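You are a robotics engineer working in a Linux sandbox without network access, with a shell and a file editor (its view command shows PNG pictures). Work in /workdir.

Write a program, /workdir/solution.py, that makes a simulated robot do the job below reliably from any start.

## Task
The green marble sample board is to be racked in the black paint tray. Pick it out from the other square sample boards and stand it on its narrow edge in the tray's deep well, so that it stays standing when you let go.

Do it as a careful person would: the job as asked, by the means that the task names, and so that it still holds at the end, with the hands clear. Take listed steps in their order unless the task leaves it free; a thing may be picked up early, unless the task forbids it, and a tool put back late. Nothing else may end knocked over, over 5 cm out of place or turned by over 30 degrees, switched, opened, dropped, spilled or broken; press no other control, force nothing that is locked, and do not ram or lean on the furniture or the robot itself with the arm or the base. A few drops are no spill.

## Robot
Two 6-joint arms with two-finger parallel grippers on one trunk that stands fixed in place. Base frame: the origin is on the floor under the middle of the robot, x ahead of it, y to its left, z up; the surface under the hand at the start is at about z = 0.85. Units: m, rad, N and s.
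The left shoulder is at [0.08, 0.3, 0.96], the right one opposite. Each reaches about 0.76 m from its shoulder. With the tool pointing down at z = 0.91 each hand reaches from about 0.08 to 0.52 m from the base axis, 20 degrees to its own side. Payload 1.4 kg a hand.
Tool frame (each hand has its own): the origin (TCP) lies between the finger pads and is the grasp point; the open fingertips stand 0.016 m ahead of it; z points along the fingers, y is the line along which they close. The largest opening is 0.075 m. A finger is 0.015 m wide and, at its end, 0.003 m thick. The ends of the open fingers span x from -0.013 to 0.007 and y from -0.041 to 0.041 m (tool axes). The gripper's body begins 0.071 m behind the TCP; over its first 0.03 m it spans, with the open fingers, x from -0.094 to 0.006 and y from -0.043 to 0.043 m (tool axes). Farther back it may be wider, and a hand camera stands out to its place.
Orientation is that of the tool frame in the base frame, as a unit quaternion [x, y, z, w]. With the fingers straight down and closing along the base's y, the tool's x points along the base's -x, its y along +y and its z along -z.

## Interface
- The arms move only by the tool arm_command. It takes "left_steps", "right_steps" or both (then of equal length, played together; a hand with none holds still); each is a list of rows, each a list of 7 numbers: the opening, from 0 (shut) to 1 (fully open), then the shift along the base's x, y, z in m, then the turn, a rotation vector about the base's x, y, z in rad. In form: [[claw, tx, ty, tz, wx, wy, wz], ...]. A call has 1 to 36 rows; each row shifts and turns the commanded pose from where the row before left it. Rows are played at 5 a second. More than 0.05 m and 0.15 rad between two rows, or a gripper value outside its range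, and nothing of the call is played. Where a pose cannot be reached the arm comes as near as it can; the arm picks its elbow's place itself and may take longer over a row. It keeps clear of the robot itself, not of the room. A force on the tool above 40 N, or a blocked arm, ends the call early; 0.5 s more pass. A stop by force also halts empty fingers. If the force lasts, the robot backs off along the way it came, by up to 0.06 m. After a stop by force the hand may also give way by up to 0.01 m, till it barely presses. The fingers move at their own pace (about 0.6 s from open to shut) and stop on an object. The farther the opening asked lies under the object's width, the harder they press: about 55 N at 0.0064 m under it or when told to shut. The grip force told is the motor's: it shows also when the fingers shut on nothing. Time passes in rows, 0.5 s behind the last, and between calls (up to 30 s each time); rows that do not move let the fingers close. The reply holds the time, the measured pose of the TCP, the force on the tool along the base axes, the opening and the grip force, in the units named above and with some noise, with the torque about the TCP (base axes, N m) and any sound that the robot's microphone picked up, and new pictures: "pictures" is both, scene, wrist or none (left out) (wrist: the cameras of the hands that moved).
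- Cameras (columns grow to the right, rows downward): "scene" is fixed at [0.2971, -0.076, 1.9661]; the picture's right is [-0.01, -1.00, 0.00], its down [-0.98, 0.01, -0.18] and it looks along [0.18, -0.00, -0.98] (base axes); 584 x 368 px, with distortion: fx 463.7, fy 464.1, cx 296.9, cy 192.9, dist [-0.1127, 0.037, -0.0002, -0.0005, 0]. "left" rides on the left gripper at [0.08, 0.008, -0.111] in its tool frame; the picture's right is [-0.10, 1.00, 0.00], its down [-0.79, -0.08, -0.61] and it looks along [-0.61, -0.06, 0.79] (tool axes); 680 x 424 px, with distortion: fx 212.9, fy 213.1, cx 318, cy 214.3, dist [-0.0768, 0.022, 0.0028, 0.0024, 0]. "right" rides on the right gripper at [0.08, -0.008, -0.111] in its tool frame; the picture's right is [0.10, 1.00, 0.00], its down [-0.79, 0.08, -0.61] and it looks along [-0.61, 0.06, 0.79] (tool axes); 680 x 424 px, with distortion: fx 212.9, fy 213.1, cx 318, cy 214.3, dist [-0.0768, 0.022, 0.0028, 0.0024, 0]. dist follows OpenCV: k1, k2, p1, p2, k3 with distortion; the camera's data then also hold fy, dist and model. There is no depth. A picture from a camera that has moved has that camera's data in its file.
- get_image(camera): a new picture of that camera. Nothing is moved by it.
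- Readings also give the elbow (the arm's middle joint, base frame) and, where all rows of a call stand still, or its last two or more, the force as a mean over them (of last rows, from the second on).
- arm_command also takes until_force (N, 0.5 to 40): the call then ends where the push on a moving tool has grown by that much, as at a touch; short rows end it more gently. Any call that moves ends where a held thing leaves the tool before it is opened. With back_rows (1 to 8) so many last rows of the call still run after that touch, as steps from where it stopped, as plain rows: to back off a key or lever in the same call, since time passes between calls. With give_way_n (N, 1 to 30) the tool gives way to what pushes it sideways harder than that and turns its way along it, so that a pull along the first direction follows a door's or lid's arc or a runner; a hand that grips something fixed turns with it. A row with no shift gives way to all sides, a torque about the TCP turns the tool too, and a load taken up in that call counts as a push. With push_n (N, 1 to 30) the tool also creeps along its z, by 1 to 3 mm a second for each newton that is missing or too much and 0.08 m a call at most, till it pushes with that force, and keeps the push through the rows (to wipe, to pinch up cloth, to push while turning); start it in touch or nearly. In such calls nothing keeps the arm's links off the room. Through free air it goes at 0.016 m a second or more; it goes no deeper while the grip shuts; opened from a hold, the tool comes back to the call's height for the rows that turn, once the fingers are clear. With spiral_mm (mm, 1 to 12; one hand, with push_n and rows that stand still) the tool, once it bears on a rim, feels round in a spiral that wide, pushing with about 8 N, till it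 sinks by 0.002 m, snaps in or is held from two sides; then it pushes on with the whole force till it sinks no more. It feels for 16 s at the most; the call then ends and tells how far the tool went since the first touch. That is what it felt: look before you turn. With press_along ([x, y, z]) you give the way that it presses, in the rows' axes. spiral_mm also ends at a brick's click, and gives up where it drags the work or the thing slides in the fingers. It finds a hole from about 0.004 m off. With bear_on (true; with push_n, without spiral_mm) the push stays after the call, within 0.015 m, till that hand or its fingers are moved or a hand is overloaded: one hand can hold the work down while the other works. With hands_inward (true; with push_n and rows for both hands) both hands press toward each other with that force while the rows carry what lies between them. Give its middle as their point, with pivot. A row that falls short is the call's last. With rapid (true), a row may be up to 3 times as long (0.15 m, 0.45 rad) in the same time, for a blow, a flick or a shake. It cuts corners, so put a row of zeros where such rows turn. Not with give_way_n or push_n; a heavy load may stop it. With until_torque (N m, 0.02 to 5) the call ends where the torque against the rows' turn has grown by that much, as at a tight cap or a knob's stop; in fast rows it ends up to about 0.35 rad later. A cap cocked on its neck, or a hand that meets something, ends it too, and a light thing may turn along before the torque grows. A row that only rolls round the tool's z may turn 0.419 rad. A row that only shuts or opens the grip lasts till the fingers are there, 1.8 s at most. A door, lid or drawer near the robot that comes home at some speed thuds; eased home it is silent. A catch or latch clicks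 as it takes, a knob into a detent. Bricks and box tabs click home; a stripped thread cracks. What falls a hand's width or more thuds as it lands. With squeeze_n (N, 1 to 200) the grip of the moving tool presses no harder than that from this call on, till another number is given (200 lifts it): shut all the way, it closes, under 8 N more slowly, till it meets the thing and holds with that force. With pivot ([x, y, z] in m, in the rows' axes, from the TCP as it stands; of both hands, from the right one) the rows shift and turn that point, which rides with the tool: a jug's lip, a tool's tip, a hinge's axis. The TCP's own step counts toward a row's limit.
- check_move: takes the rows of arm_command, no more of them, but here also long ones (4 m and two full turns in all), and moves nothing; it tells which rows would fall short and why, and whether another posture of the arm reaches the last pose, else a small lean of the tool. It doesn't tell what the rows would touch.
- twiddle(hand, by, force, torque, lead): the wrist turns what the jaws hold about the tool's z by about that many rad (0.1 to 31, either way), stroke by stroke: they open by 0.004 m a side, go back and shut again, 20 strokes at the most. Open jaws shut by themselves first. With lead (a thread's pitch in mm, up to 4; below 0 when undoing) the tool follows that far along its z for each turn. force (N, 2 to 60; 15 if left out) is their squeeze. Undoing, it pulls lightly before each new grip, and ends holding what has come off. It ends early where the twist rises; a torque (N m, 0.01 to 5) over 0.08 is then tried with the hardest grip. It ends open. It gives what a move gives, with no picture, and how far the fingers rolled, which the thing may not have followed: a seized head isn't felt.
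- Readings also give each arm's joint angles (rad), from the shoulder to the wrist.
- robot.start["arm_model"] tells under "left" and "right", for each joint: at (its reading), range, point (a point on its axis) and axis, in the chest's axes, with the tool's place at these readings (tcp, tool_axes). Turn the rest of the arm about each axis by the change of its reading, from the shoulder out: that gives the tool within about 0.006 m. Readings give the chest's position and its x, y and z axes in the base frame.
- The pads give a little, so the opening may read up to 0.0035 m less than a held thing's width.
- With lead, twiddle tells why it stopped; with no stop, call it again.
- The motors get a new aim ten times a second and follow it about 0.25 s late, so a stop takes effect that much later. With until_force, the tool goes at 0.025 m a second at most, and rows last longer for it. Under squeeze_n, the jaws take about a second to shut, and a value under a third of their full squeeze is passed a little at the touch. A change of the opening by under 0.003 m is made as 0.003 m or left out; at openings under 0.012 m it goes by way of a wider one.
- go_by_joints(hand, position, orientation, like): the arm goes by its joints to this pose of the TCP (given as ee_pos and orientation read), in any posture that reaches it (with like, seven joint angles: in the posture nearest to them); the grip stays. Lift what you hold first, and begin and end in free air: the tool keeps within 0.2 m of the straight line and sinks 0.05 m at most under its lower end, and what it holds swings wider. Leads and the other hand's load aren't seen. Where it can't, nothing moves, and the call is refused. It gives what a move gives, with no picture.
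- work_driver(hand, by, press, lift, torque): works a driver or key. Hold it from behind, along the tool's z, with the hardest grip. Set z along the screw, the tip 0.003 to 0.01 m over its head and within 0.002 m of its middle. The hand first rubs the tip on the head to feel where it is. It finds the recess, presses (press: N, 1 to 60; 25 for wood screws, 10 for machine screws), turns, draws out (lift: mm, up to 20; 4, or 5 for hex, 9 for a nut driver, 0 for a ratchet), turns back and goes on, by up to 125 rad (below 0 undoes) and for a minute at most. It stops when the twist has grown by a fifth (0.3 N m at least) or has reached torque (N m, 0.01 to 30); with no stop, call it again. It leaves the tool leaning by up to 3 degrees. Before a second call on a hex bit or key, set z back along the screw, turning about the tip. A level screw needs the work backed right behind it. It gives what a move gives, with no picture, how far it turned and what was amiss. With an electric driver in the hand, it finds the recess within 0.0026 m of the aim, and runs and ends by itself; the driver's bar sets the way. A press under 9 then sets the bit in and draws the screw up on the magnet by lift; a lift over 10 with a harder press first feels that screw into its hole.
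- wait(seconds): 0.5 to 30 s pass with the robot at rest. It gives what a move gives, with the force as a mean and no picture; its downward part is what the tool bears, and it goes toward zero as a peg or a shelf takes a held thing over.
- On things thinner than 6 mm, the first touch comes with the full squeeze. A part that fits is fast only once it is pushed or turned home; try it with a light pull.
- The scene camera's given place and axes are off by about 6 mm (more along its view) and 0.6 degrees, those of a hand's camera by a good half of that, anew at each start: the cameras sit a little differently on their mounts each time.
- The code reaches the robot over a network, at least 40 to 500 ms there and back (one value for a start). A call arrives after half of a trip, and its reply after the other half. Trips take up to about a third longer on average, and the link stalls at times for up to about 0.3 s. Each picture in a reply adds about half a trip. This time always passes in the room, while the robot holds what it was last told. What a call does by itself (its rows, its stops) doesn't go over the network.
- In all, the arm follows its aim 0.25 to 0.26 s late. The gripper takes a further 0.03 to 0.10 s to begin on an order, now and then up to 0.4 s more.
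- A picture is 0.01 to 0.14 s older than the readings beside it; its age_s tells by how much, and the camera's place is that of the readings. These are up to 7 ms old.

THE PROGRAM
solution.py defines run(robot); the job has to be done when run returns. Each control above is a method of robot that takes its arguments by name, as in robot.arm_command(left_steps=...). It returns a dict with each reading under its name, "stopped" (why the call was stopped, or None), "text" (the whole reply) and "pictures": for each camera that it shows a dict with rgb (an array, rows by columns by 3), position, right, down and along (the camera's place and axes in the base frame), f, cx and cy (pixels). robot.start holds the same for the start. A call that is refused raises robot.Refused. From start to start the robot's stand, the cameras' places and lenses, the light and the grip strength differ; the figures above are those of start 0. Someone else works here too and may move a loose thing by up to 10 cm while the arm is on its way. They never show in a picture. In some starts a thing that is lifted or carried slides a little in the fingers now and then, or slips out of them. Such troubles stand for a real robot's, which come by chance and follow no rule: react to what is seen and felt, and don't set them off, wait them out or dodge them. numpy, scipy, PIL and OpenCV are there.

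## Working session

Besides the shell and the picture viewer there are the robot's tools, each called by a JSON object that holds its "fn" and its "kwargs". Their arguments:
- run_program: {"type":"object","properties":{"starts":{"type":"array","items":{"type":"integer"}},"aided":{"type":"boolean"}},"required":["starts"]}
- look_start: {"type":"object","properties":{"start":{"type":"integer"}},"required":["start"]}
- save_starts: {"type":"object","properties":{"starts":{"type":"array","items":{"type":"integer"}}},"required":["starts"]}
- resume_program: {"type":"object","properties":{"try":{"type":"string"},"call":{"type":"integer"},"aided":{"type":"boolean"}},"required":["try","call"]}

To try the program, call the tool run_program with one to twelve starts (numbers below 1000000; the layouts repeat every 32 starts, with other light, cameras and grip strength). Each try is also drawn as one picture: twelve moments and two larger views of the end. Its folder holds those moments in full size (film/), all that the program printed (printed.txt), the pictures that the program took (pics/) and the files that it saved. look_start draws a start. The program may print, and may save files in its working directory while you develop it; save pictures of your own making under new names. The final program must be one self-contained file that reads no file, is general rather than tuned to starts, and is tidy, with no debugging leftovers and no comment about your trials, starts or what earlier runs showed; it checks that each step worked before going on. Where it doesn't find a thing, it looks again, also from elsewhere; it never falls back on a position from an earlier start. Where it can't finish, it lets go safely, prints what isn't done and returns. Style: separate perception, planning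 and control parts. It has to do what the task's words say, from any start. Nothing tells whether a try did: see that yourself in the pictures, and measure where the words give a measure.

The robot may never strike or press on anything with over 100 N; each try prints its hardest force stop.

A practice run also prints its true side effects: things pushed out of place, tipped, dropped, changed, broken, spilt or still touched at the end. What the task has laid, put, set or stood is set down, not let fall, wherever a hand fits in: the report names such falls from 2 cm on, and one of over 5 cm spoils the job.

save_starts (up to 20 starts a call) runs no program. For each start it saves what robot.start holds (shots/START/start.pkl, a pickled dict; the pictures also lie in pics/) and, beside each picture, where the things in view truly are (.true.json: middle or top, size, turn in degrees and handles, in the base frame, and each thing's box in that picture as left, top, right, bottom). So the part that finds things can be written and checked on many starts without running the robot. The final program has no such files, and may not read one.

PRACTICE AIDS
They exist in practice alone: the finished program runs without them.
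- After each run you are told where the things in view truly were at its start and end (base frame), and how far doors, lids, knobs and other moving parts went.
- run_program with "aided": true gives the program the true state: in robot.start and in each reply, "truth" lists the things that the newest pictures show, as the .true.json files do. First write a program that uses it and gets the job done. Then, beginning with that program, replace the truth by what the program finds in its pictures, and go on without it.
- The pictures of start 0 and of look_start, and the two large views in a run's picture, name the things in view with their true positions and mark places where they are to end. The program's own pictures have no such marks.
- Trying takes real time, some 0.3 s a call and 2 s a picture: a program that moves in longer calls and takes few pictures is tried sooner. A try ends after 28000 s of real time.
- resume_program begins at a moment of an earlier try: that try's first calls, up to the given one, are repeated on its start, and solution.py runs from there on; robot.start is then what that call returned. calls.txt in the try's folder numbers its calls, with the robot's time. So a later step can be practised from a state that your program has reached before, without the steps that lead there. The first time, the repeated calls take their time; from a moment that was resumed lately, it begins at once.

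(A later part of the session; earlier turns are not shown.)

View /workdir/pics/m1.png

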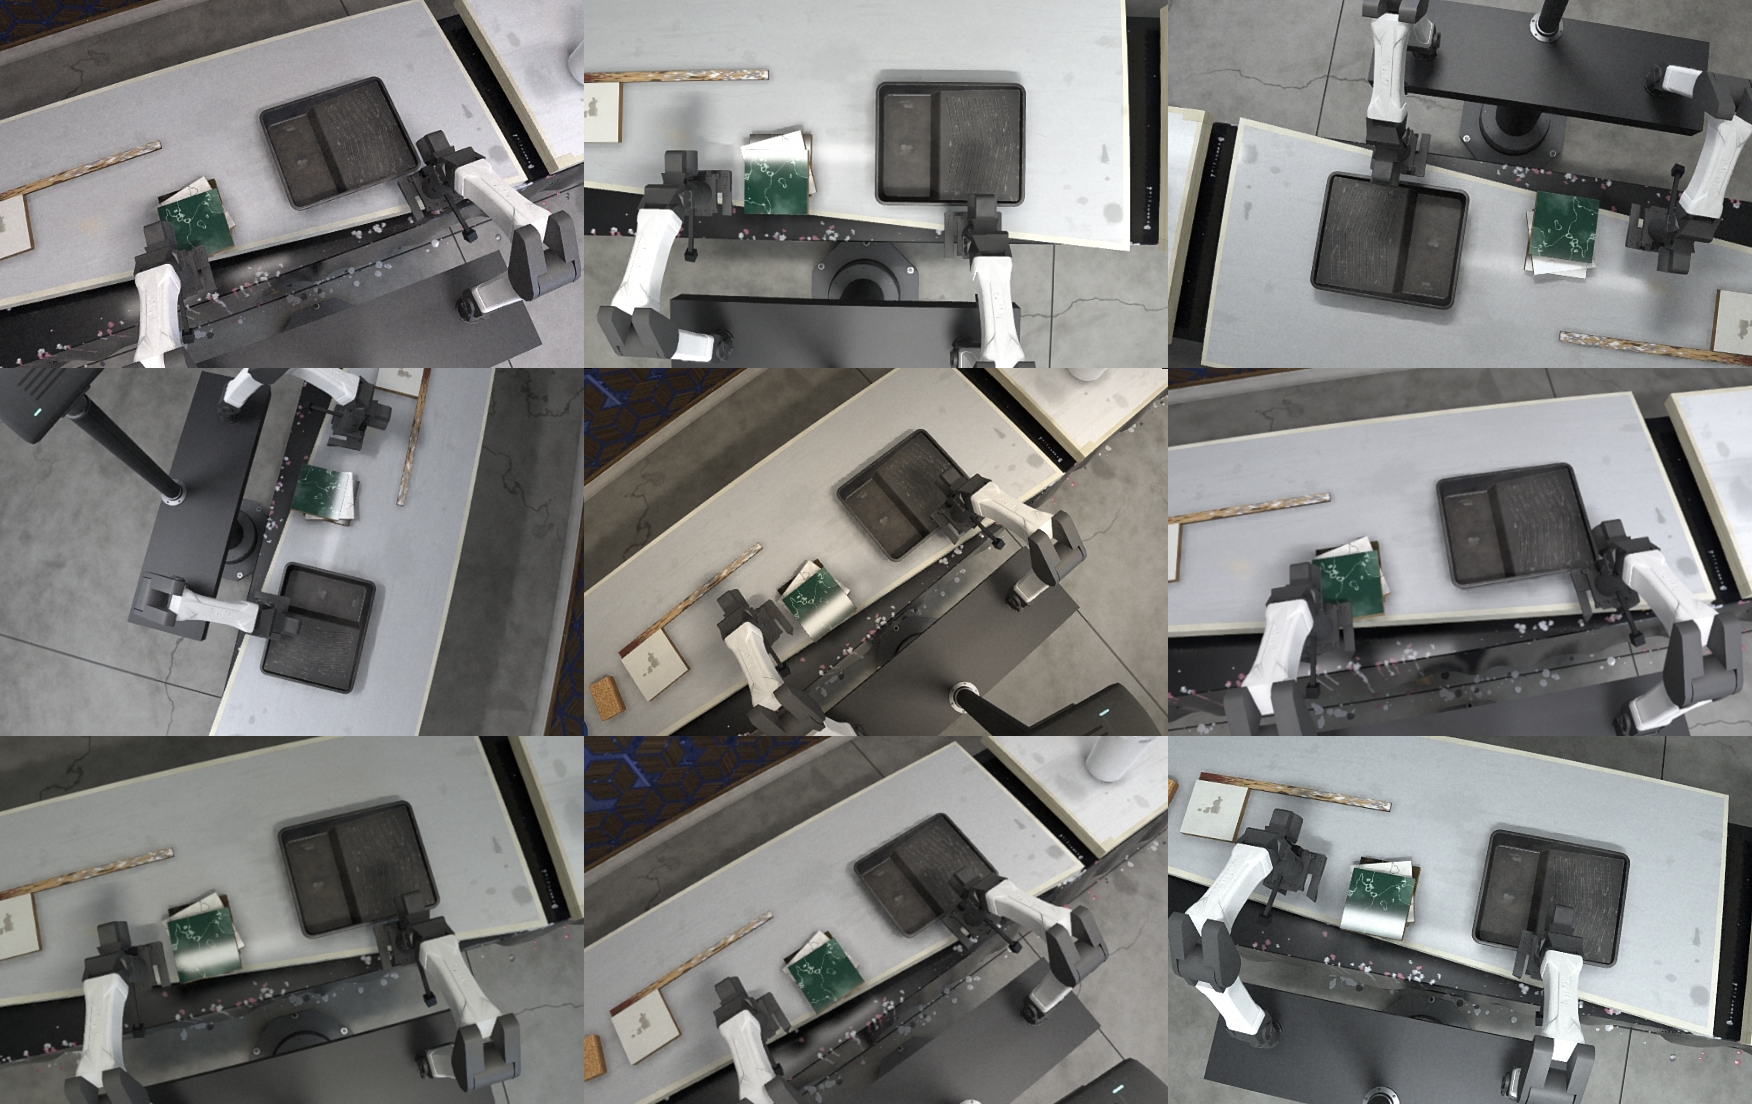

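```bash
mkdir -p /workdir/dev && cd /workdir/dev && cat > kin.py <<'EOF'
import numpy as np, pickle
from scipy.spatial.transform import Rotation as Rot
def skew(a): return np.array([[0,-a[2],a[1]],[a[2],0,-a[0]],[-a[1],a[0],0]])
def rotv(a,t):
    K=skew(a); return np.eye(3)+np.sin(t)*K+(1-np.cos(t))*K@K
class Arm:
    def __init__(s,start,side):
        m=start['arm_model'][side]
        s.idx=[i for i in range(7) if np.linalg.norm(m['axis'][i])>0.5]
        c=np.array(start['chest position'])
        s.at=np.array(m['at'])[s.idx]; s.rng=np.array(m['range'])[s.idx]
        s.pt=np.array(m['point'])[s.idx]+c; ax=np.array(m['axis'])[s.idx]; s.ax=ax/np.linalg.norm(ax,axis=1)[:,None]
        s.tcp=np.array(m['tcp'])+c; s.R0=Rot.from_matrix(np.array(m['tool_axes']).T).as_matrix()
    def fk(s,q):
        R=np.eye(3);t=np.zeros(3);P=[];A=[]
        for i in range(6):
            P.append(R@s.pt[i]+t);A.append(R@s.ax[i])
            Ri=rotv(s.ax[i],q[i]-s.at[i]); t=t+R@(s.pt[i]-Ri@s.pt[i]); R=R@Ri
        return R@s.tcp+t,R@s.R0,np.array(P),np.array(A)
    def ik(s,p,R,q=None,it=60):
        q=(s.at if q is None else q).copy()
        for _ in range(it):
            pp,RR,P,A=s.fk(q)
            e=np.r_[p-pp,0.2*Rot.from_matrix(R@RR.T).as_rotvec()]
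            if np.linalg.norm(e)<1e-4: break
            J=np.r_[np.cross(A,pp-P).T,0.2*A.T]
            d=J.T@np.linalg.solve(J@J.T+1e-4*np.eye(6),e)
            d*=min(1,0.4/np.abs(d).max())
            q=np.clip(q+d,s.rng[:,0],s.rng[:,1])
        return q,np.linalg.norm(e)
    def margin(s,q): return np.minimum(q-s.rng[:,0],s.rng[:,1]-q)
def frame(z,y):
    z=np.array(z,float);z/=np.linalg.norm(z);y=np.array(y,float);y-=z*(y@z);y/=np.linalg.norm(y)
    return np.c_[np.cross(y,z),y,z]
EOF
cat > t1.py <<'EOF'
from kin import *
np.set_printoptions(precision=2,suppress=True,linewidth=150)
st=pickle.load(open('../shots/0/start.pkl','rb'))
A=Arm(st,'right')
stands=[(0.51,0.1), (0.41,0.2), (0.46,0.25), (0.46,0.15), (0.46,0.1), (0.41,0.1), (0.41,0.15)]
for g in stands:
    print(g)
    g=np.array([*g,0.895])
    for yaw in (0,20,45):
      for up in (1,-1):
        d=np.array([np.cos(np.radians(yaw)),np.sin(np.radians(yaw)),0])
        p=g+np.array([-0.075,-0.075,0])+np.array([0.02,0.02 if yaw==45 else 0.035,0])
        R=frame(d,[0,0,up])
        q,e=A.ik(p,R); q2,e2=A.ik(p-0.07*d,R,q)
        print('  pick',yaw,up,q,round(e,3),round(A.margin(q).min(),2),'pre',round(e2,3),round(A.margin(q2).min(),2), 'elbow',A.fk(q)[2][2],'wrist',A.fk(q)[2][3])
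    w=g+[0.09,-0.3,0];w[2]=0.855+0.075
    for pit in (0,20,45):
        d=np.array([np.sin(np.radians(pit)),0,-np.cos(np.radians(pit))])
        p=w+[-0.05,0,0.055]
        q,e=A.ik(p,frame(d,[0,1,0]));q2,e2=A.ik(p+[0,0,0.1],frame(d,[0,1,0]),q)
        print('  place',pit,q,round(e,3),round(A.margin(q).min(),2),round(e2,3))
EOF
python3 t1.py | head -60; cd ..; python3 -c "
from PIL import Image
im=Image.open('shots/10/pics/000_scene.png').crop((130,60,470,260)).resize((1360,800),Image.BICUBIC)
im=im.point(lambda v:int(255*(v/255)**0.6)); im.save('pics/a.png')"
```

```text
(0.51, 0.1)
  pick 0 1 [ 0.94  0.87  2.13 -1.43  2.52  1.57] 0.0 0.1 pre 0.004 0.0 elbow [ 0.19 -0.12  1.13] wrist [ 0.25 -0.04  0.9 ]
  pick 0 -1 [ 1.06  1.01  1.75 -1.19  2.63 -1.57] 0.0 0.34 pre 0.0 0.24 elbow [ 0.18 -0.09  1.1 ] wrist [0.25 0.04 0.89]
  pick 20 1 [ 0.8   0.84  2.24 -1.51  2.02  1.57] 0.0 0.02 pre 0.062 0.0 elbow [ 0.21 -0.14  1.14] wrist [ 0.26 -0.09  0.9 ]
  pick 20 -1 [ 0.99  0.91  2.03 -1.37  2.22 -1.57] 0.0 0.17 pre 0.0 0.0 elbow [ 0.18 -0.11  1.12] wrist [ 0.24 -0.02  0.89]
  pick 45 1 [ 0.57  0.84  2.24 -1.51  1.35  1.57] 0.0 0.03 pre 0.066 0.0 elbow [ 0.24 -0.18  1.14] wrist [ 0.31 -0.14  0.9 ]
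  pick 45 -1 [ 0.81  0.83  2.28 -1.54  1.59 -1.57] 0.001 0.0 pre 0.085 0.0 elbow [ 0.21 -0.14  1.14] wrist [ 0.26 -0.09  0.89]
  place 0 [0.18 1.17 0.03 1.54 1.57 0.19] 0.07 0.0 0.11
  place 20 [0.21 0.94 0.42 1.44 1.64 0.2 ] 0.0 0.1 0.056
  place 45 [0.24 0.36 1.53 0.48 1.74 0.17] 0.0 1.06 0.0
(0.41, 0.2)
  pick 0 1 [ 1.27  0.95  1.9  -1.29  2.84  1.57] 0.0 0.25 pre 0.0 0.11 elbow [ 0.13 -0.08  1.11] wrist [0.17 0.05 0.9 ]
  pick 0 -1 [ 1.32  1.15  1.41 -0.99  2.89 -1.57] 0.0 0.22 pre 0.0 0.08 elbow [ 0.12 -0.05  1.07] wrist [0.17 0.13 0.89]
  pick 20 1 [ 1.17  0.88  2.11 -1.42  2.39  1.57] 0.0 0.11 pre 0.008 0.0 elbow [ 0.15 -0.09  1.13] wrist [ 0.18 -0.01  0.9 ]
  pick 20 -1 [ 1.3   1.    1.77 -1.2   2.52 -1.57] 0.0 0.34 pre 0.0 0.21 elbow [ 0.13 -0.07  1.1 ] wrist [0.16 0.07 0.89]
  pick 45 1 [ 0.96  0.84  2.25 -1.52  1.74  1.57] 0.0 0.02 pre 0.077 0.0 elbow [ 0.18 -0.12  1.14] wrist [ 0.23 -0.06  0.9 ]
  pick 45 -1 [ 1.18  0.87  2.14 -1.44  1.97 -1.57] 0.0 0.1 pre 0.033 0.0 elbow [ 0.14 -0.09  1.13] wrist [ 0.18 -0.01  0.89]
  place 0 [0.43 1.13 0.03 1.54 1.57 0.43] 0.064 0.0 0.121
  place 20 [0.49 0.53 1.13 1.17 1.73 0.47] 0.0 0.36 0.102
  place 45 [0.58 0.17 1.75 0.52 1.97 0.44] 0.0 1.02 0.0
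(0.46, 0.25)
  pick 0 1 [ 1.2   1.09  1.54 -1.07  2.78  1.57] 0.0 0.33 pre 0.0 0.19 elbow [ 0.15 -0.06  1.08] wrist [0.21 0.1  0.9 ]
  pick 0 -1 [ 1.26  1.41  0.85 -0.69  2.83 -1.57] 0.0 0.28 pre 0.0 0.16 elbow [ 0.15 -0.03  1.  ] wrist [0.22 0.18 0.89]
  pick 20 1 [ 1.11  1.    1.78 -1.21  2.33  1.57] 0.0 0.33 pre 0.0 0.17 elbow [ 0.17 -0.08  1.1 ] wrist [0.23 0.05 0.9 ]
  pick 20 -1 [ 1.23  1.17  1.38 -0.97  2.45 -1.57] 0.0 0.49 pre 0.0 0.41 elbow [ 0.15 -0.05  1.06] wrist [0.21 0.12 0.89]
  pick 45 1 [ 0.93  0.95  1.92 -1.3   1.71  1.57] 0.0 0.24 pre 0.0 0.02 elbow [ 0.2  -0.11  1.11] wrist [ 0.27 -0.01  0.9 ]
  pick 45 -1 [ 1.12  0.99  1.81 -1.23  1.91 -1.57] 0.0 0.31 pre 0.0 0.1 elbow [ 0.16 -0.08  1.11] wrist [0.22 0.04 0.89]
  place 0 [0.48 1.17 0.03 1.54 1.57 0.48] 0.07 0.0 0.109
  place 20 [0.53 0.97 0.36 1.49 1.75 0.5 ] 0.019 0.05 0.062
  place 45 [0.62 0.45 1.39 0.62 1.99 0.46] 0.0 0.92 0.0
(0.46, 0.15)
  pick 0 1 [ 1.12  0.9   2.05 -1.38  2.69  1.57] 0.0 0.16 pre 0.0 0.08 elbow [ 0.16 -0.1   1.12] wrist [ 0.21 -0.    0.9 ]
  pick 0 -1 [ 1.2   1.07  1.61 -1.11  2.77 -1.57] 0.0 0.34 pre 0.0 0.2 elbow [ 0.15 -0.07  1.09] wrist [0.21 0.09 0.89]
  pick 20 1 [ 0.99  0.85  2.21 -1.49  2.21  1.57] 0.0 0.05 pre 0.04 0.0 elbow [ 0.18 -0.12  1.13] wrist [ 0.22 -0.05  0.9 ]
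  pick 20 -1 [ 1.16  0.94  1.93 -1.3   2.38 -1.57] 0.0 0.24 pre 0.0 0.09 elbow [ 0.15 -0.09  1.11] wrist [0.2  0.03 0.89]
  pick 45 1 [ 0.76  0.83  2.28 -1.54  1.55  1.57] 0.001 0.0 pre 0.084 0.0 elbow [ 0.22 -0.15  1.14] wrist [ 0.26 -0.1   0.9 ]
  pick 45 -1 [ 1.    0.84  2.24 -1.51  1.79 -1.57] 0.0 0.03 pre 0.066 0.0 elbow [ 0.18 -0.12  1.14] wrist [ 0.22 -0.05  0.89]
  place 0 [0.3  1.14 0.03 1.54 1.57 0.3 ] 0.069 0.0 0.114
  place 20 [0.34 0.65 0.93 1.23 1.69 0.32] 0.0 0.31 0.037
  place 45 [0.4  0.24 1.68 0.47 1.85 0.29] 0.0 1.06 0.0
(0.46, 0.1)
  pick 0 1 [ 1.06  0.84  2.25 -1.52  2.63  1.57] 0.0 0.02 pre 0.02 0.0 elbow [ 0.17 -0.11  1.14] wrist [ 0.2  -0.05  0.9 ]
  pick 0 -1 [ 1.15  0.96  1.87 -1.27  2.73 -1.57] 0.0 0.27 pre 0.0 0.19 elbow [ 0.16 -0.08  1.11] wrist [0.21 0.04 0.89]
  pick 20 1 [ 0.91  0.8   2.39 -1.54  2.13  1.57] 0.027 0.0 pre 0.1 0.0 elbow [ 0.19 -0.13  1.14] wrist [ 0.22 -0.1   0.9 ]
  pick 20 -1 [ 1.1   0.87  2.15 -1.45  2.33 -1.57] 0.0 0.09 pre 0.016 0.0 elbow [ 0.16 -0.1   1.13] wrist [ 0.2  -0.02  0.89]
  pick 45 1 [ 0.65  0.8   2.42 -1.54  1.43  1.57] 0.035 0.0 pre 0.133 0.0 elbow [ 0.23 -0.17  1.14] wrist [ 0.26 -0.15  0.9 ]
  pick 45 -1 [ 0.92  0.8   2.42 -1.54  1.71 -1.57] 0.035 0.0 pre 0.134 0.0 elbow [ 0.19 -0.13  1.14] wrist [ 0.21 -0.1   0.9 ]
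  place 0 [0.2  1.13 0.03 1.54 1.57 0.2 ] 0.065 0.0 0.117
  place 20 [0.23 0.57 1.06 1.17 1.65 0.22] 0.0 0.37 0.072
  place 45 [0.28 0.18 1.77 0.43 1.76 0.2 ] 0.0 1.1 0.0
(0.41, 0.1)
  pick 0 1 [ 1.18  0.81  2.35 -1.54  2.75  1.57] 0.014 0.0 pre 0.027 0.0 elbow [ 0.14 -0.1   1.14] wrist [ 0.16 -0.05  0.9 ]
  pick 0 -1 [ 1.26  0.93  1.96 -1.32  2.83 -1.57] 0.0 0.21 pre 0.0 0.11 elbow [ 0.13 -0.08  1.12] wrist [0.17 0.03 0.89]
  pick 20 1 [ 1.04  0.78  2.52 -1.54  2.26  1.57] 0.06 0.0 pre 0.128 0.0 elbow [ 0.16 -0.12  1.15] wrist [ 0.17 -0.11  0.9 ]
  pick 20 -1 [ 1.23  0.84  2.24 -1.51  2.45 -1.57] 0.0 0.03 pre 0.025 0.0 elbow [ 0.13 -0.1   1.14] wrist [ 0.16 -0.03  0.89]
  pick 45 1 [ 0.76  0.77  2.61 -1.54  1.54  1.57] 0.085 0.0 pre 0.218 0.0 elbow [ 0.21 -0.16  1.15] wrist [ 0.21 -0.16  0.9 ]
  pick 45 -1 [ 1.06  0.78  2.55 -1.54  1.84 -1.57] 0.067 0.0 pre 0.175 0.0 elbow [ 0.16 -0.12  1.15] wrist [ 0.17 -0.11  0.9 ]
  place 0 [0.23 0.78 0.71 1.54 1.57 0.23] 0.036 0.0 0.131
  place 20 [0.26 0.35 1.38 1.07 1.66 0.25] 0.0 0.47 0.01
  place 45 [ 0.32 -0.    1.96  0.42  1.79  0.23] 0.0 1.09 0.0
```

View /workdir/pics/a.png

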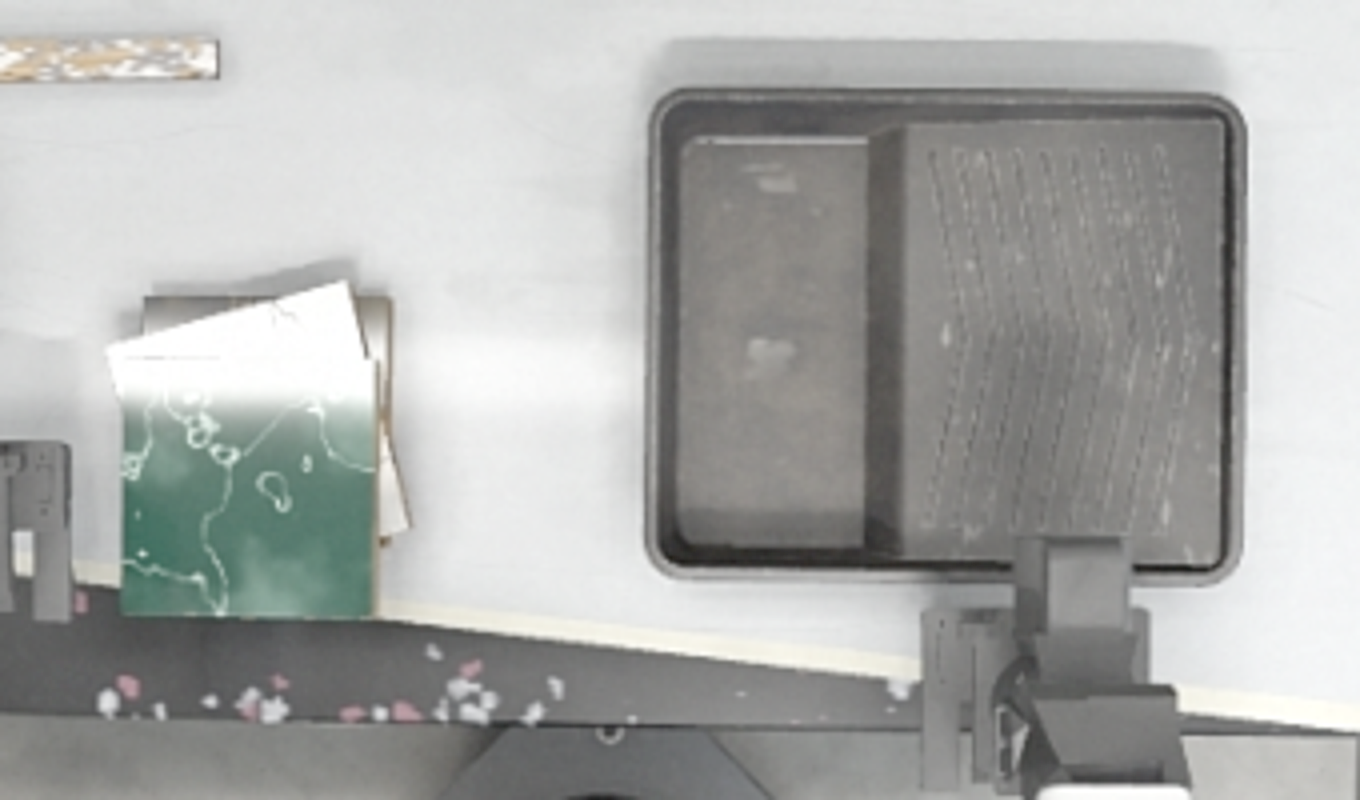

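```bash
cd /workdir && cat dev/kin.py > dev/base.py && cat >> dev/base.py <<'EOF'
np.set_printoptions(precision=4,suppress=True,linewidth=170)
class H:
    def __init__(s,robot,side):
        s.robot=robot;s.side=side;s.arm=Arm(robot.start,side);s.r=robot.start
        s.cp,s.cR=s.pose();s.claw=1.0
    def pose(s): return np.array(s.r[s.side+'_ee_pos']),Rot.from_quat(s.r[s.side+'_orientation']).as_matrix()
    def q(s): return np.array(s.r[s.side+'_joint angles'])[s.arm.idx]
    def log(s,tag):
        p,R=s.pose()
        print(tag,'t',s.r['time'],'p',p,'dp',(p-s.cp)*1000,'dR',np.degrees(Rot.from_matrix(R@s.cR.T).as_rotvec()).round(1),'F',s.r[s.side+'_wrist_force'],'T',s.r[s.side+'_wrist_torque'],'w',s.r[s.side+'_gripper_width'],s.r[s.side+'_grip_force'],s.r['stopped'])
    def move(s,p,R=None,claw=None,step=0.03,turn=0.12,hold=0,tag='',**kw):
        R=s.cR if R is None else R
        if claw is not None: s.claw=claw
        d=np.array(p)-s.cp; w=Rot.from_matrix(R@s.cR.T).as_rotvec()
        n=int(max(1,np.ceil(np.linalg.norm(d)/step),np.ceil(np.linalg.norm(w)/turn)))
        rows=[[s.claw,*map(float,d/n),*map(float,w/n)]]*n+[[s.claw,0,0,0,0,0,0]]*hold
        s.r=s.robot.arm_command(**{s.side+'_steps':rows},**kw)
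        s.cp=np.array(p);s.cR=R;s.log(tag)
        return s.r
    def joints(s,p,R,tag=''):
        q,e=s.arm.ik(p,R,s.q()); like=np.zeros(7);like[s.arm.idx]=q
        s.r=s.robot.go_by_joints(hand=s.side,position=list(map(float,p)),orientation=list(map(float,Rot.from_matrix(R).as_quat())),like=list(map(float,like)))
        s.cp=np.array(p);s.cR=R;s.log(tag)
def truth(r,name):
    t=r['truth']; t=t['things'] if isinstance(t,dict) else t
    for x in t:
        if name in x['name']: return x
EOF
cat dev/base.py > solution.py && cat >> solution.py <<'EOF'
def run(robot):
    print([k for k in dir(robot) if not k.startswith('_')])
    g=np.array(truth(robot.start,'green')['centre']); tr=np.array(truth(robot.start,'tray')['centre'])
    R=H(robot,'right');L=H(robot,'left')
    R.move(R.cp+[-0.02,0,0.10],tag='up')
    print(R.r['text'])
    R.move(R.cp,tag='still');R.move(R.cp,tag='still');R.move(R.cp,tag='still')
    L.move(L.cp+[-0.02,0,0.10],tag='Lup')
    L.move(np.array([0.28,0.42,0.99]),tag='Lside',pictures='scene')
    ps=np.radians(22);d=np.array([np.cos(ps),np.sin(ps),0])
    grasp=g+[-0.075+0.015,-0.045,0]
    Rg=frame(d,[0,0,-1])
    d2=d*np.cos(0.4)+np.array([0,0,-np.sin(0.4)])
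    R.joints(grasp-0.05*d+[0,0,0.09],frame(d2,[0,0,-1]),tag='look')
    print(R.r['text'])
    R.move(R.cp,tag='still',pictures='both')
    print(truth(R.r,'green'))
    R.move(grasp-0.05*d+[0,0,0.05],Rg,claw=0.7,tag='look2',pictures='wrist')
    R.move(grasp-0.05*d+[0,0,0.01],Rg,tag='pre',pictures='both')
    print(R.r['text'])
    print(truth(R.r,'green'))
EOF
```

```text
(no output)
```

{"fn": "run_program", "kwargs": {"starts": [3], "aided": true}}

```text
start 3: the program ran to its end; ended at 12 s after 10 calls; force stops 0; side effects: none; picture: runs/004_start3/film.png
truly, at the start (base frame, m): green marble sample middle [0.46, 0.15, 0.895], turned -90.0 degrees; paint tray middle [0.55, -0.25, 0.882], turned -90.0 degrees; white marble sample middle [0.49, 0.15, 0.877], turned -75.0 degrees; black marble sample middle [0.5, 0.15, 0.859], turned -90.0 degrees; long stirring stick middle [0.72, 0.45, 0.854], turned -90.0 degrees; rough sample board middle [0.63, 0.64, 0.859], turned -90.0 degrees
truly, at the end (base frame, m): green marble sample middle [0.46, 0.15, 0.895], turned -90.0 degrees; paint tray middle [0.55, -0.25, 0.882], turned -90.0 degrees; white marble sample middle [0.49, 0.15, 0.877], turned -75.0 degrees; black marble sample middle [0.5, 0.15, 0.859], turned -90.0 degrees; rough sample board middle [0.63, 0.64, 0.859], turned -90.0 degrees
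2 -0.3] dR [0.1 0.  0.2] F [3.7, 0.8, 1.8] T [0.02, -0.03, 0.03] w 0.0749 0.1 None
look t 8.6 p [0.3535 0.0875 0.9909] dp [-0.1408  1.2303  5.9   ] dR [ 0.9  0.1 -0.1] F [-1.1, -1.6, -0.1] T [0.11, 0.08, 0.04] w 0.0749 0.0 None
time: 8.6
left_ee_pos: [0.2816, 0.4215, 0.9897]
left_orientation: [0.004, 1.0, -0.002, -0.002]
left_wrist_force: [3.2, 1.3, 1.6]
left_wrist_torque: [0.01, -0.03, 0.05]
left_gripper_width: 0.0749
left_grip_force: 0.1
left_joint angles: [-0.428, 0.079, 0.0, 1.705, 1.361, 1.569, -0.436]
left_elbow: [0.097, 0.317, 1.223]
right_ee_pos: [0.3535, 0.0875, 0.9909]
right_orientation: [0.687, -0.469, 0.305, -0.463]
right_wrist_force: [-1.1, -1.6, -0.1]
right_wrist_torque: [0.11, 0.08, 0.04]
right_gripper_width: 0.0749
right_grip_force: 0.0
right_joint angles: [1.222, 0.335, 0.0, 1.951, -0.161, 2.321, -1.155]
right_elbow: [0.0962, -0.2002, 1.209]
chest position: [-0.0001, -0.0, 0.9601]
chest axes: [[1.0, 0.0, 0.0], [0.0, 1.0, 0.0], [0.0, 0.0, 1.0]]
still t 9.4 p [0.3532 0.0878 0.9904] dp [-0.4408  1.5303  5.4   ] dR [0.8 0.  0.1] F [-0.3, -0.5, 1.5] T [-0.01, -0.03, 0.01] w 0.0749 0.0 None
{'name': 'green marble sample', 'centre': [0.46, 0.15, 0.895], 'size': [0.15, 0.15, 0.018], 'yaw': -90.0, 'tilt': 0, 'foot_top_z': [0.886, 0.904]}
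look2 t 10.9 p [0.3552 0.087  0.9497] dp [1.5592 0.7303 4.7   ] dR [0.7 0.1 0.1] F [0.6, -0.7, 2.6] T [-0.05, 0.1, 0.09] w 0.0529 0.1 None
pre t 11.9 p [0.3537 0.0852 0.908 ] dp [ 0.0592 -1.0697  3.    ] dR [ 0.2  0.3 -0.1] F [0.7, -2.2, 3.3] T [-0.02, 0.08, 0.02] w 0.0529 0.0 None
time: 11.9
left_ee_pos: [0.2815, 0.4214, 0.9897]
left_orientation: [0.004, 1.0, -0.002, -0.002]
left_wrist_force: [3.8, 1.5, 2.4]
left_wrist_torque: [0.04, 0.02, 0.03]
left_gripper_width: 0.0749
left_grip_force: 0.1
left_joint angles: [-0.428, 0.079, 0.0, 1.705, 1.361, 1.569, -0.436]
left_elbow: [0.097, 0.317, 1.223]
right_ee_pos: [0.3537, 0.0852, 0.908]
right_orientation: [0.586, -0.398, 0.394, -0.586]
right_wrist_force: [0.7, -2.2, 3.3]
right_wrist_torque: [-0.02, 0.08, 0.02]
right_gripper_width: 0.0529
right_grip_force: 0.0
right_joint angles: [1.244, 0.813, 0.0, 2.168, -1.403, 2.433, -1.562]
right_elbow: [0.1281, -0.0989, 1.1409]
right joints allow a turn about the tool's z of: [2.793, 0.0]
chest position: [0.0, -0.0, 0.9601]
chest axes: [[1.0, 0.0, 0.0], [0.0, 1.0, 0.0], [0.0, 0.0, 1.0]]
{'name': 'green marble sample', 'centre': [0.46, 0.15, 0.895], 'size': [0.15, 0.15, 0.018], 'yaw': -90.0, 'tilt': 0, 'foot_top_z': [0.886, 0.904]}
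```

```bash
cd /workdir && ls runs/004_start3 runs/004_start3/pics; grep -E "^(up|still|L|\[)" runs/004_start3/printed.txt; cat runs/004_start3/calls.txt | cut -c1-150; cat > dev/mont.py <<'EOF'
import sys
from PIL import Image
out=sys.argv[1];cols=int(sys.argv[2]);sc=float(sys.argv[3]);fs=sys.argv[4:]
ims=[Image.open(f).convert('RGB') for f in fs]
w=max(i.width for i in ims);h=max(i.height for i in ims)
W=Image.new('RGB',(w*cols,h*((len(ims)+cols-1)//cols)))
for j,im in enumerate(ims): W.paste(im,((j%cols)*w,(j//cols)*h))
W=W.resize((int(W.width*sc),int(W.height*sc)),Image.LANCZOS)
W.save(out)
EOF
python3 dev/mont.py pics/a.png 2 1 $(ls runs/004_start3/pics/*right.png | tail -3) $(ls runs/004_start3/pics/*scene.png | tail -1)
```

```text
runs/004_start3:
calls.txt
film
film.png
pics
printed.txt
solution.py

runs/004_start3/pics:
000_left.json
000_left.png
000_right.json
000_right.png
000_scene.json
000_scene.png
007_scene.json
007_scene.png
009_right.json
009_right.png
009_scene.json
009_scene.png
010_right.json
010_right.png
011_right.json
011_right.png
011_scene.json
011_scene.png
['Refused', 'start']
up t 1.4 p [ 0.2837 -0.2997  0.9819] dp [-1.9  0.4 -2.2] dR [-0.   0.7 -0. ] F [0.0, 0.1, -1.9] T [0.01, -0.06, 0.0] w 0.0749 0.0 None
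still t 2.2 p [ 0.2835 -0.2996  0.9822] dp [-2.1  0.5 -1.9] dR [-0.   0.7  0.1] F [-0.2, -0.2, -1.7] T [0.0, -0.04, 0.01] w 0.0749 0.0 None
still t 3.0 p [ 0.2835 -0.2996  0.9822] dp [-2.1  0.5 -1.9] dR [-0.   0.7  0.1] F [-0.5, 0.4, -2.0] T [0.03, -0.01, 0.01] w 0.0749 0.0 None
still t 3.7 p [ 0.2836 -0.2996  0.9823] dp [-2.   0.5 -1.8] dR [-0.   0.7  0.1] F [-0.5, 0.0, -1.9] T [0.01, -0.03, 0.01] w 0.0749 0.1 None
Lup t 5.2 p [0.3755 0.2961 0.9781] dp [-1.2 -1.  -6.2] dR [ 0.   0.9 -0.2] F [-3.6, 1.0, -3.1] T [0.01, -0.04, -0.04] w 0.0749 0.0 None
Lside t 7.0 p [0.2818 0.4212 0.9897] dp [ 1.8  1.2 -0.3] dR [0.1 0.  0.2] F [3.7, 0.8, 1.8] T [0.02, -0.03, 0.03] w 0.0749 0.1 None
still t 9.4 p [0.3532 0.0878 0.9904] dp [-0.4408  1.5303  5.4   ] dR [0.8 0.  0.1] F [-0.3, -0.5, 1.5] T [-0.01, -0.03, 0.01] w 0.0749 0.0 None
1 1.4 s arm_command
2 2.2 s arm_command
3 3.0 s arm_command
4 3.7 s arm_command
5 5.2 s arm_command
6 7.0 s arm_command
7 8.6 s go_by_joints
8 9.4 s arm_command
9 10.9 s arm_command
10 11.9 s arm_command
```

View /workdir/pics/a.png

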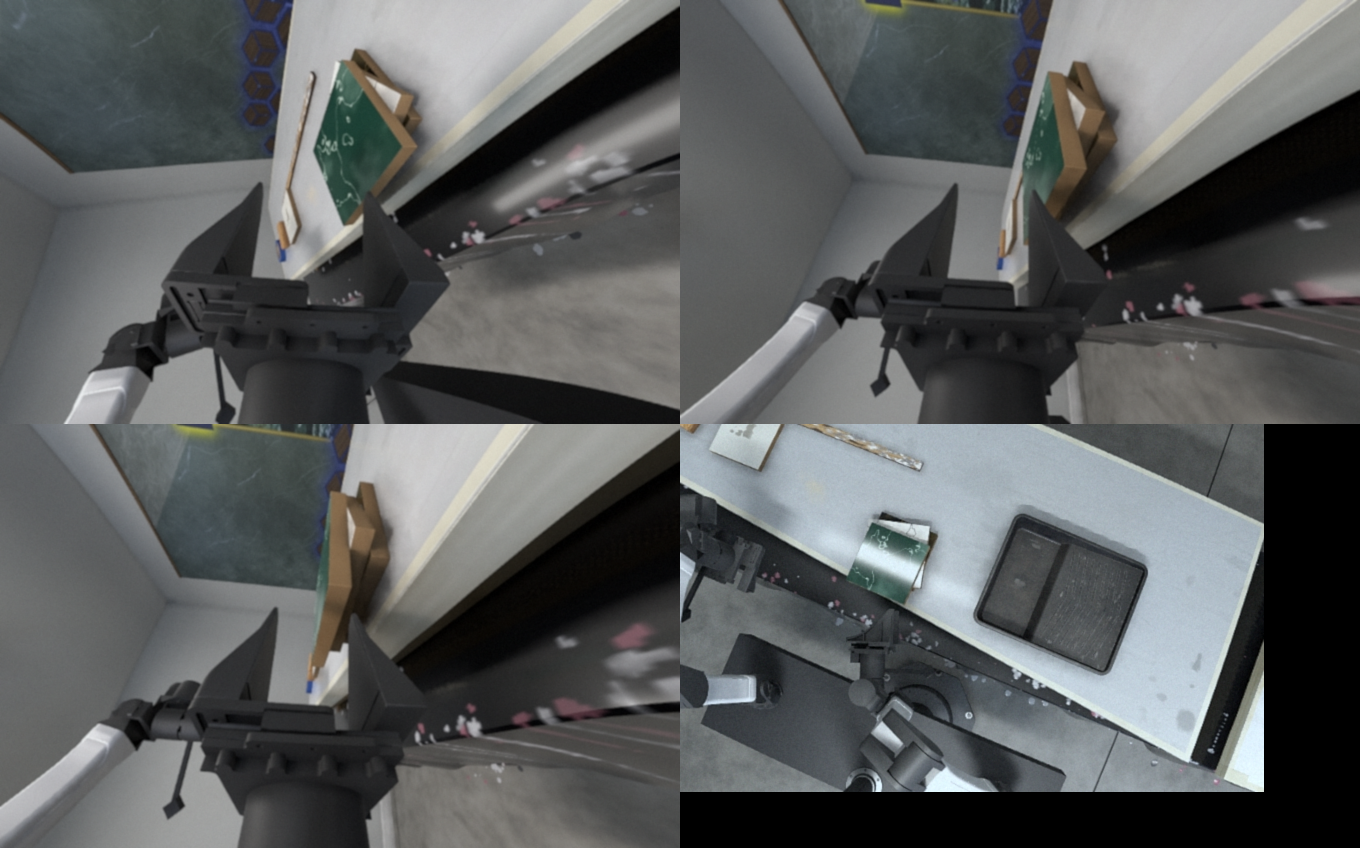

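```bash
cd /workdir && cat dev/base.py > solution.py && cat >> solution.py <<'EOF'
def run(robot):
    g=np.array(truth(robot.start,'green')['centre']); tr=np.array(truth(robot.start,'tray')['centre'])
    R=H(robot,'right');L=H(robot,'left')
    R.move(R.cp+[-0.02,0,0.10],tag='up')
    L.move(L.cp+[-0.02,0,0.10],tag='Lup')
    L.move(np.array([0.28,0.42,0.99]),tag='Lside',pictures='scene')
    ps=np.radians(22);d=np.array([np.cos(ps),np.sin(ps),0])
    grasp=g+[-0.075+0.015,-0.045,0]
    Rg=frame(d,[0,0,-1])
    d2=d*np.cos(0.4)+np.array([0,0,-np.sin(0.4)])
    R.joints(grasp-0.05*d+[0,0,0.09],frame(d2,[0,0,-1]),tag='look')
    R.move(R.cp,tag='still',pictures='both')
    g=np.array(truth(R.r,'green')['centre']); grasp=g+[-0.075+0.015,-0.045,0]
    R.move(grasp-0.05*d+[0,0,-0.002],Rg,claw=0.7,tag='pre',pictures='wrist')
    R.move(grasp+[0,0,-0.002],step=0.01,tag='in',pictures='both')
    R.move(R.cp,claw=0,hold=3,tag='shut',pictures='wrist')
    print(truth(R.r,'green'))
    R.move(R.cp+[0,0,0.06],step=0.015,tag='lift',pictures='both')
    print(truth(R.r,'green'))
    R.move(R.cp+[0,0,0.08],step=0.02,tag='lift')
    tr=np.array(truth(robot.start,'tray')['centre'])
    w=tr+[-0.02,0.095,0];w[2]=0.855+0.075
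    dz=np.array([np.sin(ps),0,-np.cos(ps)])
    Rp=frame(dz,[0,1,0])
    p=w+[-0.045,0,0.06]
    a=np.radians(40); Rm=frame([np.sin(a),0,-np.cos(a)],[0,1,0])
    R.move(p+[0,0,0.11],Rm,tag='over',pictures='both',turn=0.1)
    print(truth(R.r,'green'))
    R.move(p+[0,0,0.03],Rp,step=0.015,tag='above',pictures='both')
    print(truth(R.r,'green'))
    R.move(p+[0,0,-0.02],step=0.005,tag='touch',until_force=5,pictures='both')
    print(R.r['text'])
    print(truth(R.r,'green'))
    for c in (0.28,0.33,0.4,0.5,0.7,1):
        R.move(R.cp,claw=c,tag='open',pictures='wrist' if c in (0.33,1) else 'none')
        print(truth(R.r,'green'))
    R.move(R.cp-0.06*dz,tag='back',step=0.015,pictures='both')
    print(truth(R.r,'green'))
EOF
```

```text
(no output)
```

{"fn": "run_program", "kwargs": {"starts": [3], "aided": true}}

```text
start 3: the program ran to its end; ended at 31 s after 20 calls; force stops 0; side effects: none; picture: runs/005_start3/film.png
truly, at the start (base frame, m): green marble sample middle [0.46, 0.15, 0.895], turned -90.0 degrees; paint tray middle [0.55, -0.25, 0.882], turned -90.0 degrees; white marble sample middle [0.49, 0.15, 0.877], turned -75.0 degrees; black marble sample middle [0.5, 0.15, 0.859], turned -90.0 degrees; long stirring stick middle [0.72, 0.45, 0.854], turned -90.0 degrees; rough sample board middle [0.63, 0.64, 0.859], turned -90.0 degrees
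truly, at the end (base frame, m): green marble sample middle [0.515, -0.155, 0.929], turned -177.0 degrees; paint tray middle [0.55, -0.25, 0.882], turned -90.0 degrees; white marble sample middle [0.49, 0.15, 0.877], turned -75.0 degrees; black marble sample middle [0.5, 0.15, 0.859], turned -90.0 degrees; rough sample board middle [0.63, 0.64, 0.859], turned -90.0 degrees
 about the tool's z of: [1.745, -2.443]
chest position: [0.0, -0.0, 0.9601]
chest axes: [[1.0, 0.0, 0.0], [0.0, 1.0, 0.0], [0.0, 0.0, 1.0]]
stopped in row 2 (right hand): the force on the tool changed by as much as was asked; the commanded pose now lies on the row's line, as far along as the tool got
{'name': 'green marble sample', 'centre': [0.515, -0.155, 0.934], 'size': [0.15, 0.15, 0.018], 'yaw': -177.0, 'tilt': 89, 'foot_top_z': [0.858, 1.011]}
open t 24.2 p [ 0.4738 -0.156   1.0128] dp [-11.2  -1.   42.8] dR [-0.   3.8  1.3] F [-2.8, -0.9, -0.9] T [-0.02, 0.05, 0.01] w 0.0209 0.8 None
{'name': 'green marble sample', 'centre': [0.515, -0.154, 0.929], 'size': [0.15, 0.15, 0.018], 'yaw': -177.0, 'tilt': 90, 'foot_top_z': [0.854, 1.004]}
open t 25.0 p [ 0.4737 -0.1557  1.0128] dp [-11.3  -0.7  42.8] dR [-0.   3.7  1.3] F [-1.0, -0.9, 0.1] T [-0.02, 0.04, 0.04] w 0.0248 0.0 None
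{'name': 'green marble sample', 'centre': [0.515, -0.155, 0.929], 'size': [0.15, 0.15, 0.018], 'yaw': -177.0, 'tilt': 90, 'foot_top_z': [0.854, 1.004]}
open t 26.0 p [ 0.4742 -0.1557  1.0129] dp [-10.8  -0.7  42.9] dR [-0.   3.6  1.3] F [-3.4, -0.7, -0.7] T [-0.04, 0.08, 0.01] w 0.0295 0.1 None
{'name': 'green marble sample', 'centre': [0.515, -0.155, 0.929], 'size': [0.15, 0.15, 0.018], 'yaw': -177.0, 'tilt': 90, 'foot_top_z': [0.854, 1.004]}
open t 26.8 p [ 0.4752 -0.155   1.0131] dp [-9.8  0.  43.1] dR [0.1 3.4 1.3] F [-1.2, -0.8, -2.3] T [-0.02, 0.02, 0.01] w 0.0378 0.1 None
{'name': 'green marble sample', 'centre': [0.515, -0.155, 0.929], 'size': [0.15, 0.15, 0.018], 'yaw': -177.0, 'tilt': 90, 'foot_top_z': [0.854, 1.004]}
open t 28.0 p [ 0.4775 -0.1544  1.0121] dp [-7.5  0.6 42.1] dR [0.2 2.9 1.3] F [4.9, 1.1, 2.3] T [-0.05, 0.03, 0.0] w 0.0526 0.1 None
{'name': 'green marble sample', 'centre': [0.515, -0.155, 0.929], 'size': [0.15, 0.15, 0.018], 'yaw': -177.0, 'tilt': 90, 'foot_top_z': [0.854, 1.004]}
open t 29.4 p [ 0.4774 -0.1541  1.012 ] dp [-7.6  0.9 42. ] dR [0.3 2.9 1.5] F [-0.3, 0.9, -0.9] T [0.01, 0.0, -0.01] w 0.0749 0.0 None
{'name': 'green marble sample', 'centre': [0.515, -0.155, 0.929], 'size': [0.15, 0.15, 0.018], 'yaw': -177.0, 'tilt': 90, 'foot_top_z': [0.854, 1.004]}
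back t 30.8 p [ 0.4546 -0.156   1.0682] dp [-7.9236 -1.     42.569 ] dR [0.6 2.4 1.5] F [2.5, 0.2, 1.4] T [0.03, 0.01, 0.02] w 0.0749 0.1 None
{'name': 'green marble sample', 'centre': [0.515, -0.155, 0.929], 'size': [0.15, 0.15, 0.018], 'yaw': -177.0, 'tilt': 90, 'foot_top_z': [0.854, 1.004]}
```

```bash
cd /workdir && grep -E "^(look|pre|in|shut|lift|over|above|touch|\{)" runs/005_start3/printed.txt | sed "s/'name': 'green marble sample', //; s/'size': \[0.15, 0.15, 0.018\], //" | head -16; ls runs/005_start3/pics/*.png | xargs -n1 basename | tr '\n' ' '; P=runs/005_start3/pics; python3 dev/mont.py pics/a.png 3 0.8 $(ls $P/*right.png | tail -9 | head -9)
```

```text
look t 6.2 p [0.3535 0.0874 0.9911] dp [-0.1408  1.1303  6.1   ] dR [1.3 0.1 0.1] F [-1.2, -3.3, 2.0] T [0.07, 0.09, 0.08] w 0.0749 0.0 None
pre t 8.4 p [0.3535 0.0847 0.9011] dp [-0.1408 -1.5697  8.1   ] dR [-0.4  1.5  0.2] F [-1.6, -2.1, 3.3] T [-0.03, 0.07, 0.03] w 0.0529 0.0 None
in t 10.2 p [0.3969 0.1044 0.9038] dp [-3.1 -0.6 10.8] dR [ 0.3  1.2 -0.2] F [-1.8, -2.8, 1.3] T [0.05, 0.0, -0.06] w 0.0529 0.1 None
shut t 12.1 p [0.3969 0.1042 0.8981] dp [-3.1 -0.8  5.1] dR [-0.6  1.9 -0.2] F [-0.5, -1.4, 2.0] T [0.0, -0.08, -0.01] w 0.0176 51.4 None
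{'centre': [0.46, 0.15, 0.898], 'yaw': -90.0, 'tilt': 2, 'foot_top_z': [0.886, 0.911]}
lift t 13.8 p [0.3978 0.1038 0.9302] dp [ -2.2  -1.2 -22.8] dR [-5.   3.7  0.1] F [2.3, 5.6, -7.4] T [-0.09, 0.16, -0.02] w 0.0176 51.2 None
{'centre': [0.461, 0.152, 0.922], 'yaw': -89.0, 'tilt': 8, 'foot_top_z': [0.899, 0.944]}
lift t 15.5 p [0.3972 0.1025 1.0045] dp [ -2.8  -2.5 -28.5] dR [-6.   4.3  0.1] F [0.7, 0.5, -6.0] T [-0.06, 0.19, 0.0] w 0.0176 52.1 None
over t 20.1 p [ 0.4746 -0.1577  1.0901] dp [-10.4  -2.7  -9.9] dR [-0.3  3.9  1.5] F [-10.0, -3.2, -10.1] T [-0.05, 0.07, 0.03] w 0.0176 52.1 None
{'centre': [0.539, -0.153, 1.038], 'yaw': -177.0, 'tilt': 89, 'foot_top_z': [0.944, 1.133]}
above t 22.0 p [ 0.4774 -0.1552  1.0146] dp [-7.6 -0.2 -5.4] dR [0.2 2.7 1.2] F [-8.0, -1.9, -7.0] T [-0.07, 0.13, 0.0] w 0.0176 51.7 None
{'centre': [0.525, -0.151, 0.944], 'yaw': -177.0, 'tilt': 89, 'foot_top_z': [0.868, 1.021]}
touch t 23.1 p [ 0.4697 -0.1571  1.0066] dp [-15.3  -2.1  36.6] dR [-0.5  5.1  1.3] F [-4.4, -1.3, -4.7] T [-0.02, 0.18, 0.02] w 0.0176 51.8 stopped in row 2 (right hand): the force on the tool changed by as much as was asked; the commanded pose now lies on the row's line, as far along as the tool got
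{'centre': [0.515, -0.155, 0.934], 'yaw': -177.0, 'tilt': 89, 'foot_top_z': [0.858, 1.011]}
{'centre': [0.515, -0.154, 0.929], 'yaw': -177.0, 'tilt': 90, 'foot_top_z': [0.854, 1.004]}
{'centre': [0.515, -0.155, 0.929], 'yaw': -177.0, 'tilt': 90, 'foot_top_z': [0.854, 1.004]}
000_left.png 000_right.png 000_scene.png 003_scene.png 005_right.png 005_scene.png 006_right.png 007_right.png 007_scene.png 008_right.png 009_right.png 009_scene.png 011_right.png 011_scene.png 012_right.png 012_scene.png 013_right.png 013_scene.png 015_right.png 019_right.png 021_right.png 021_scene.png 
```

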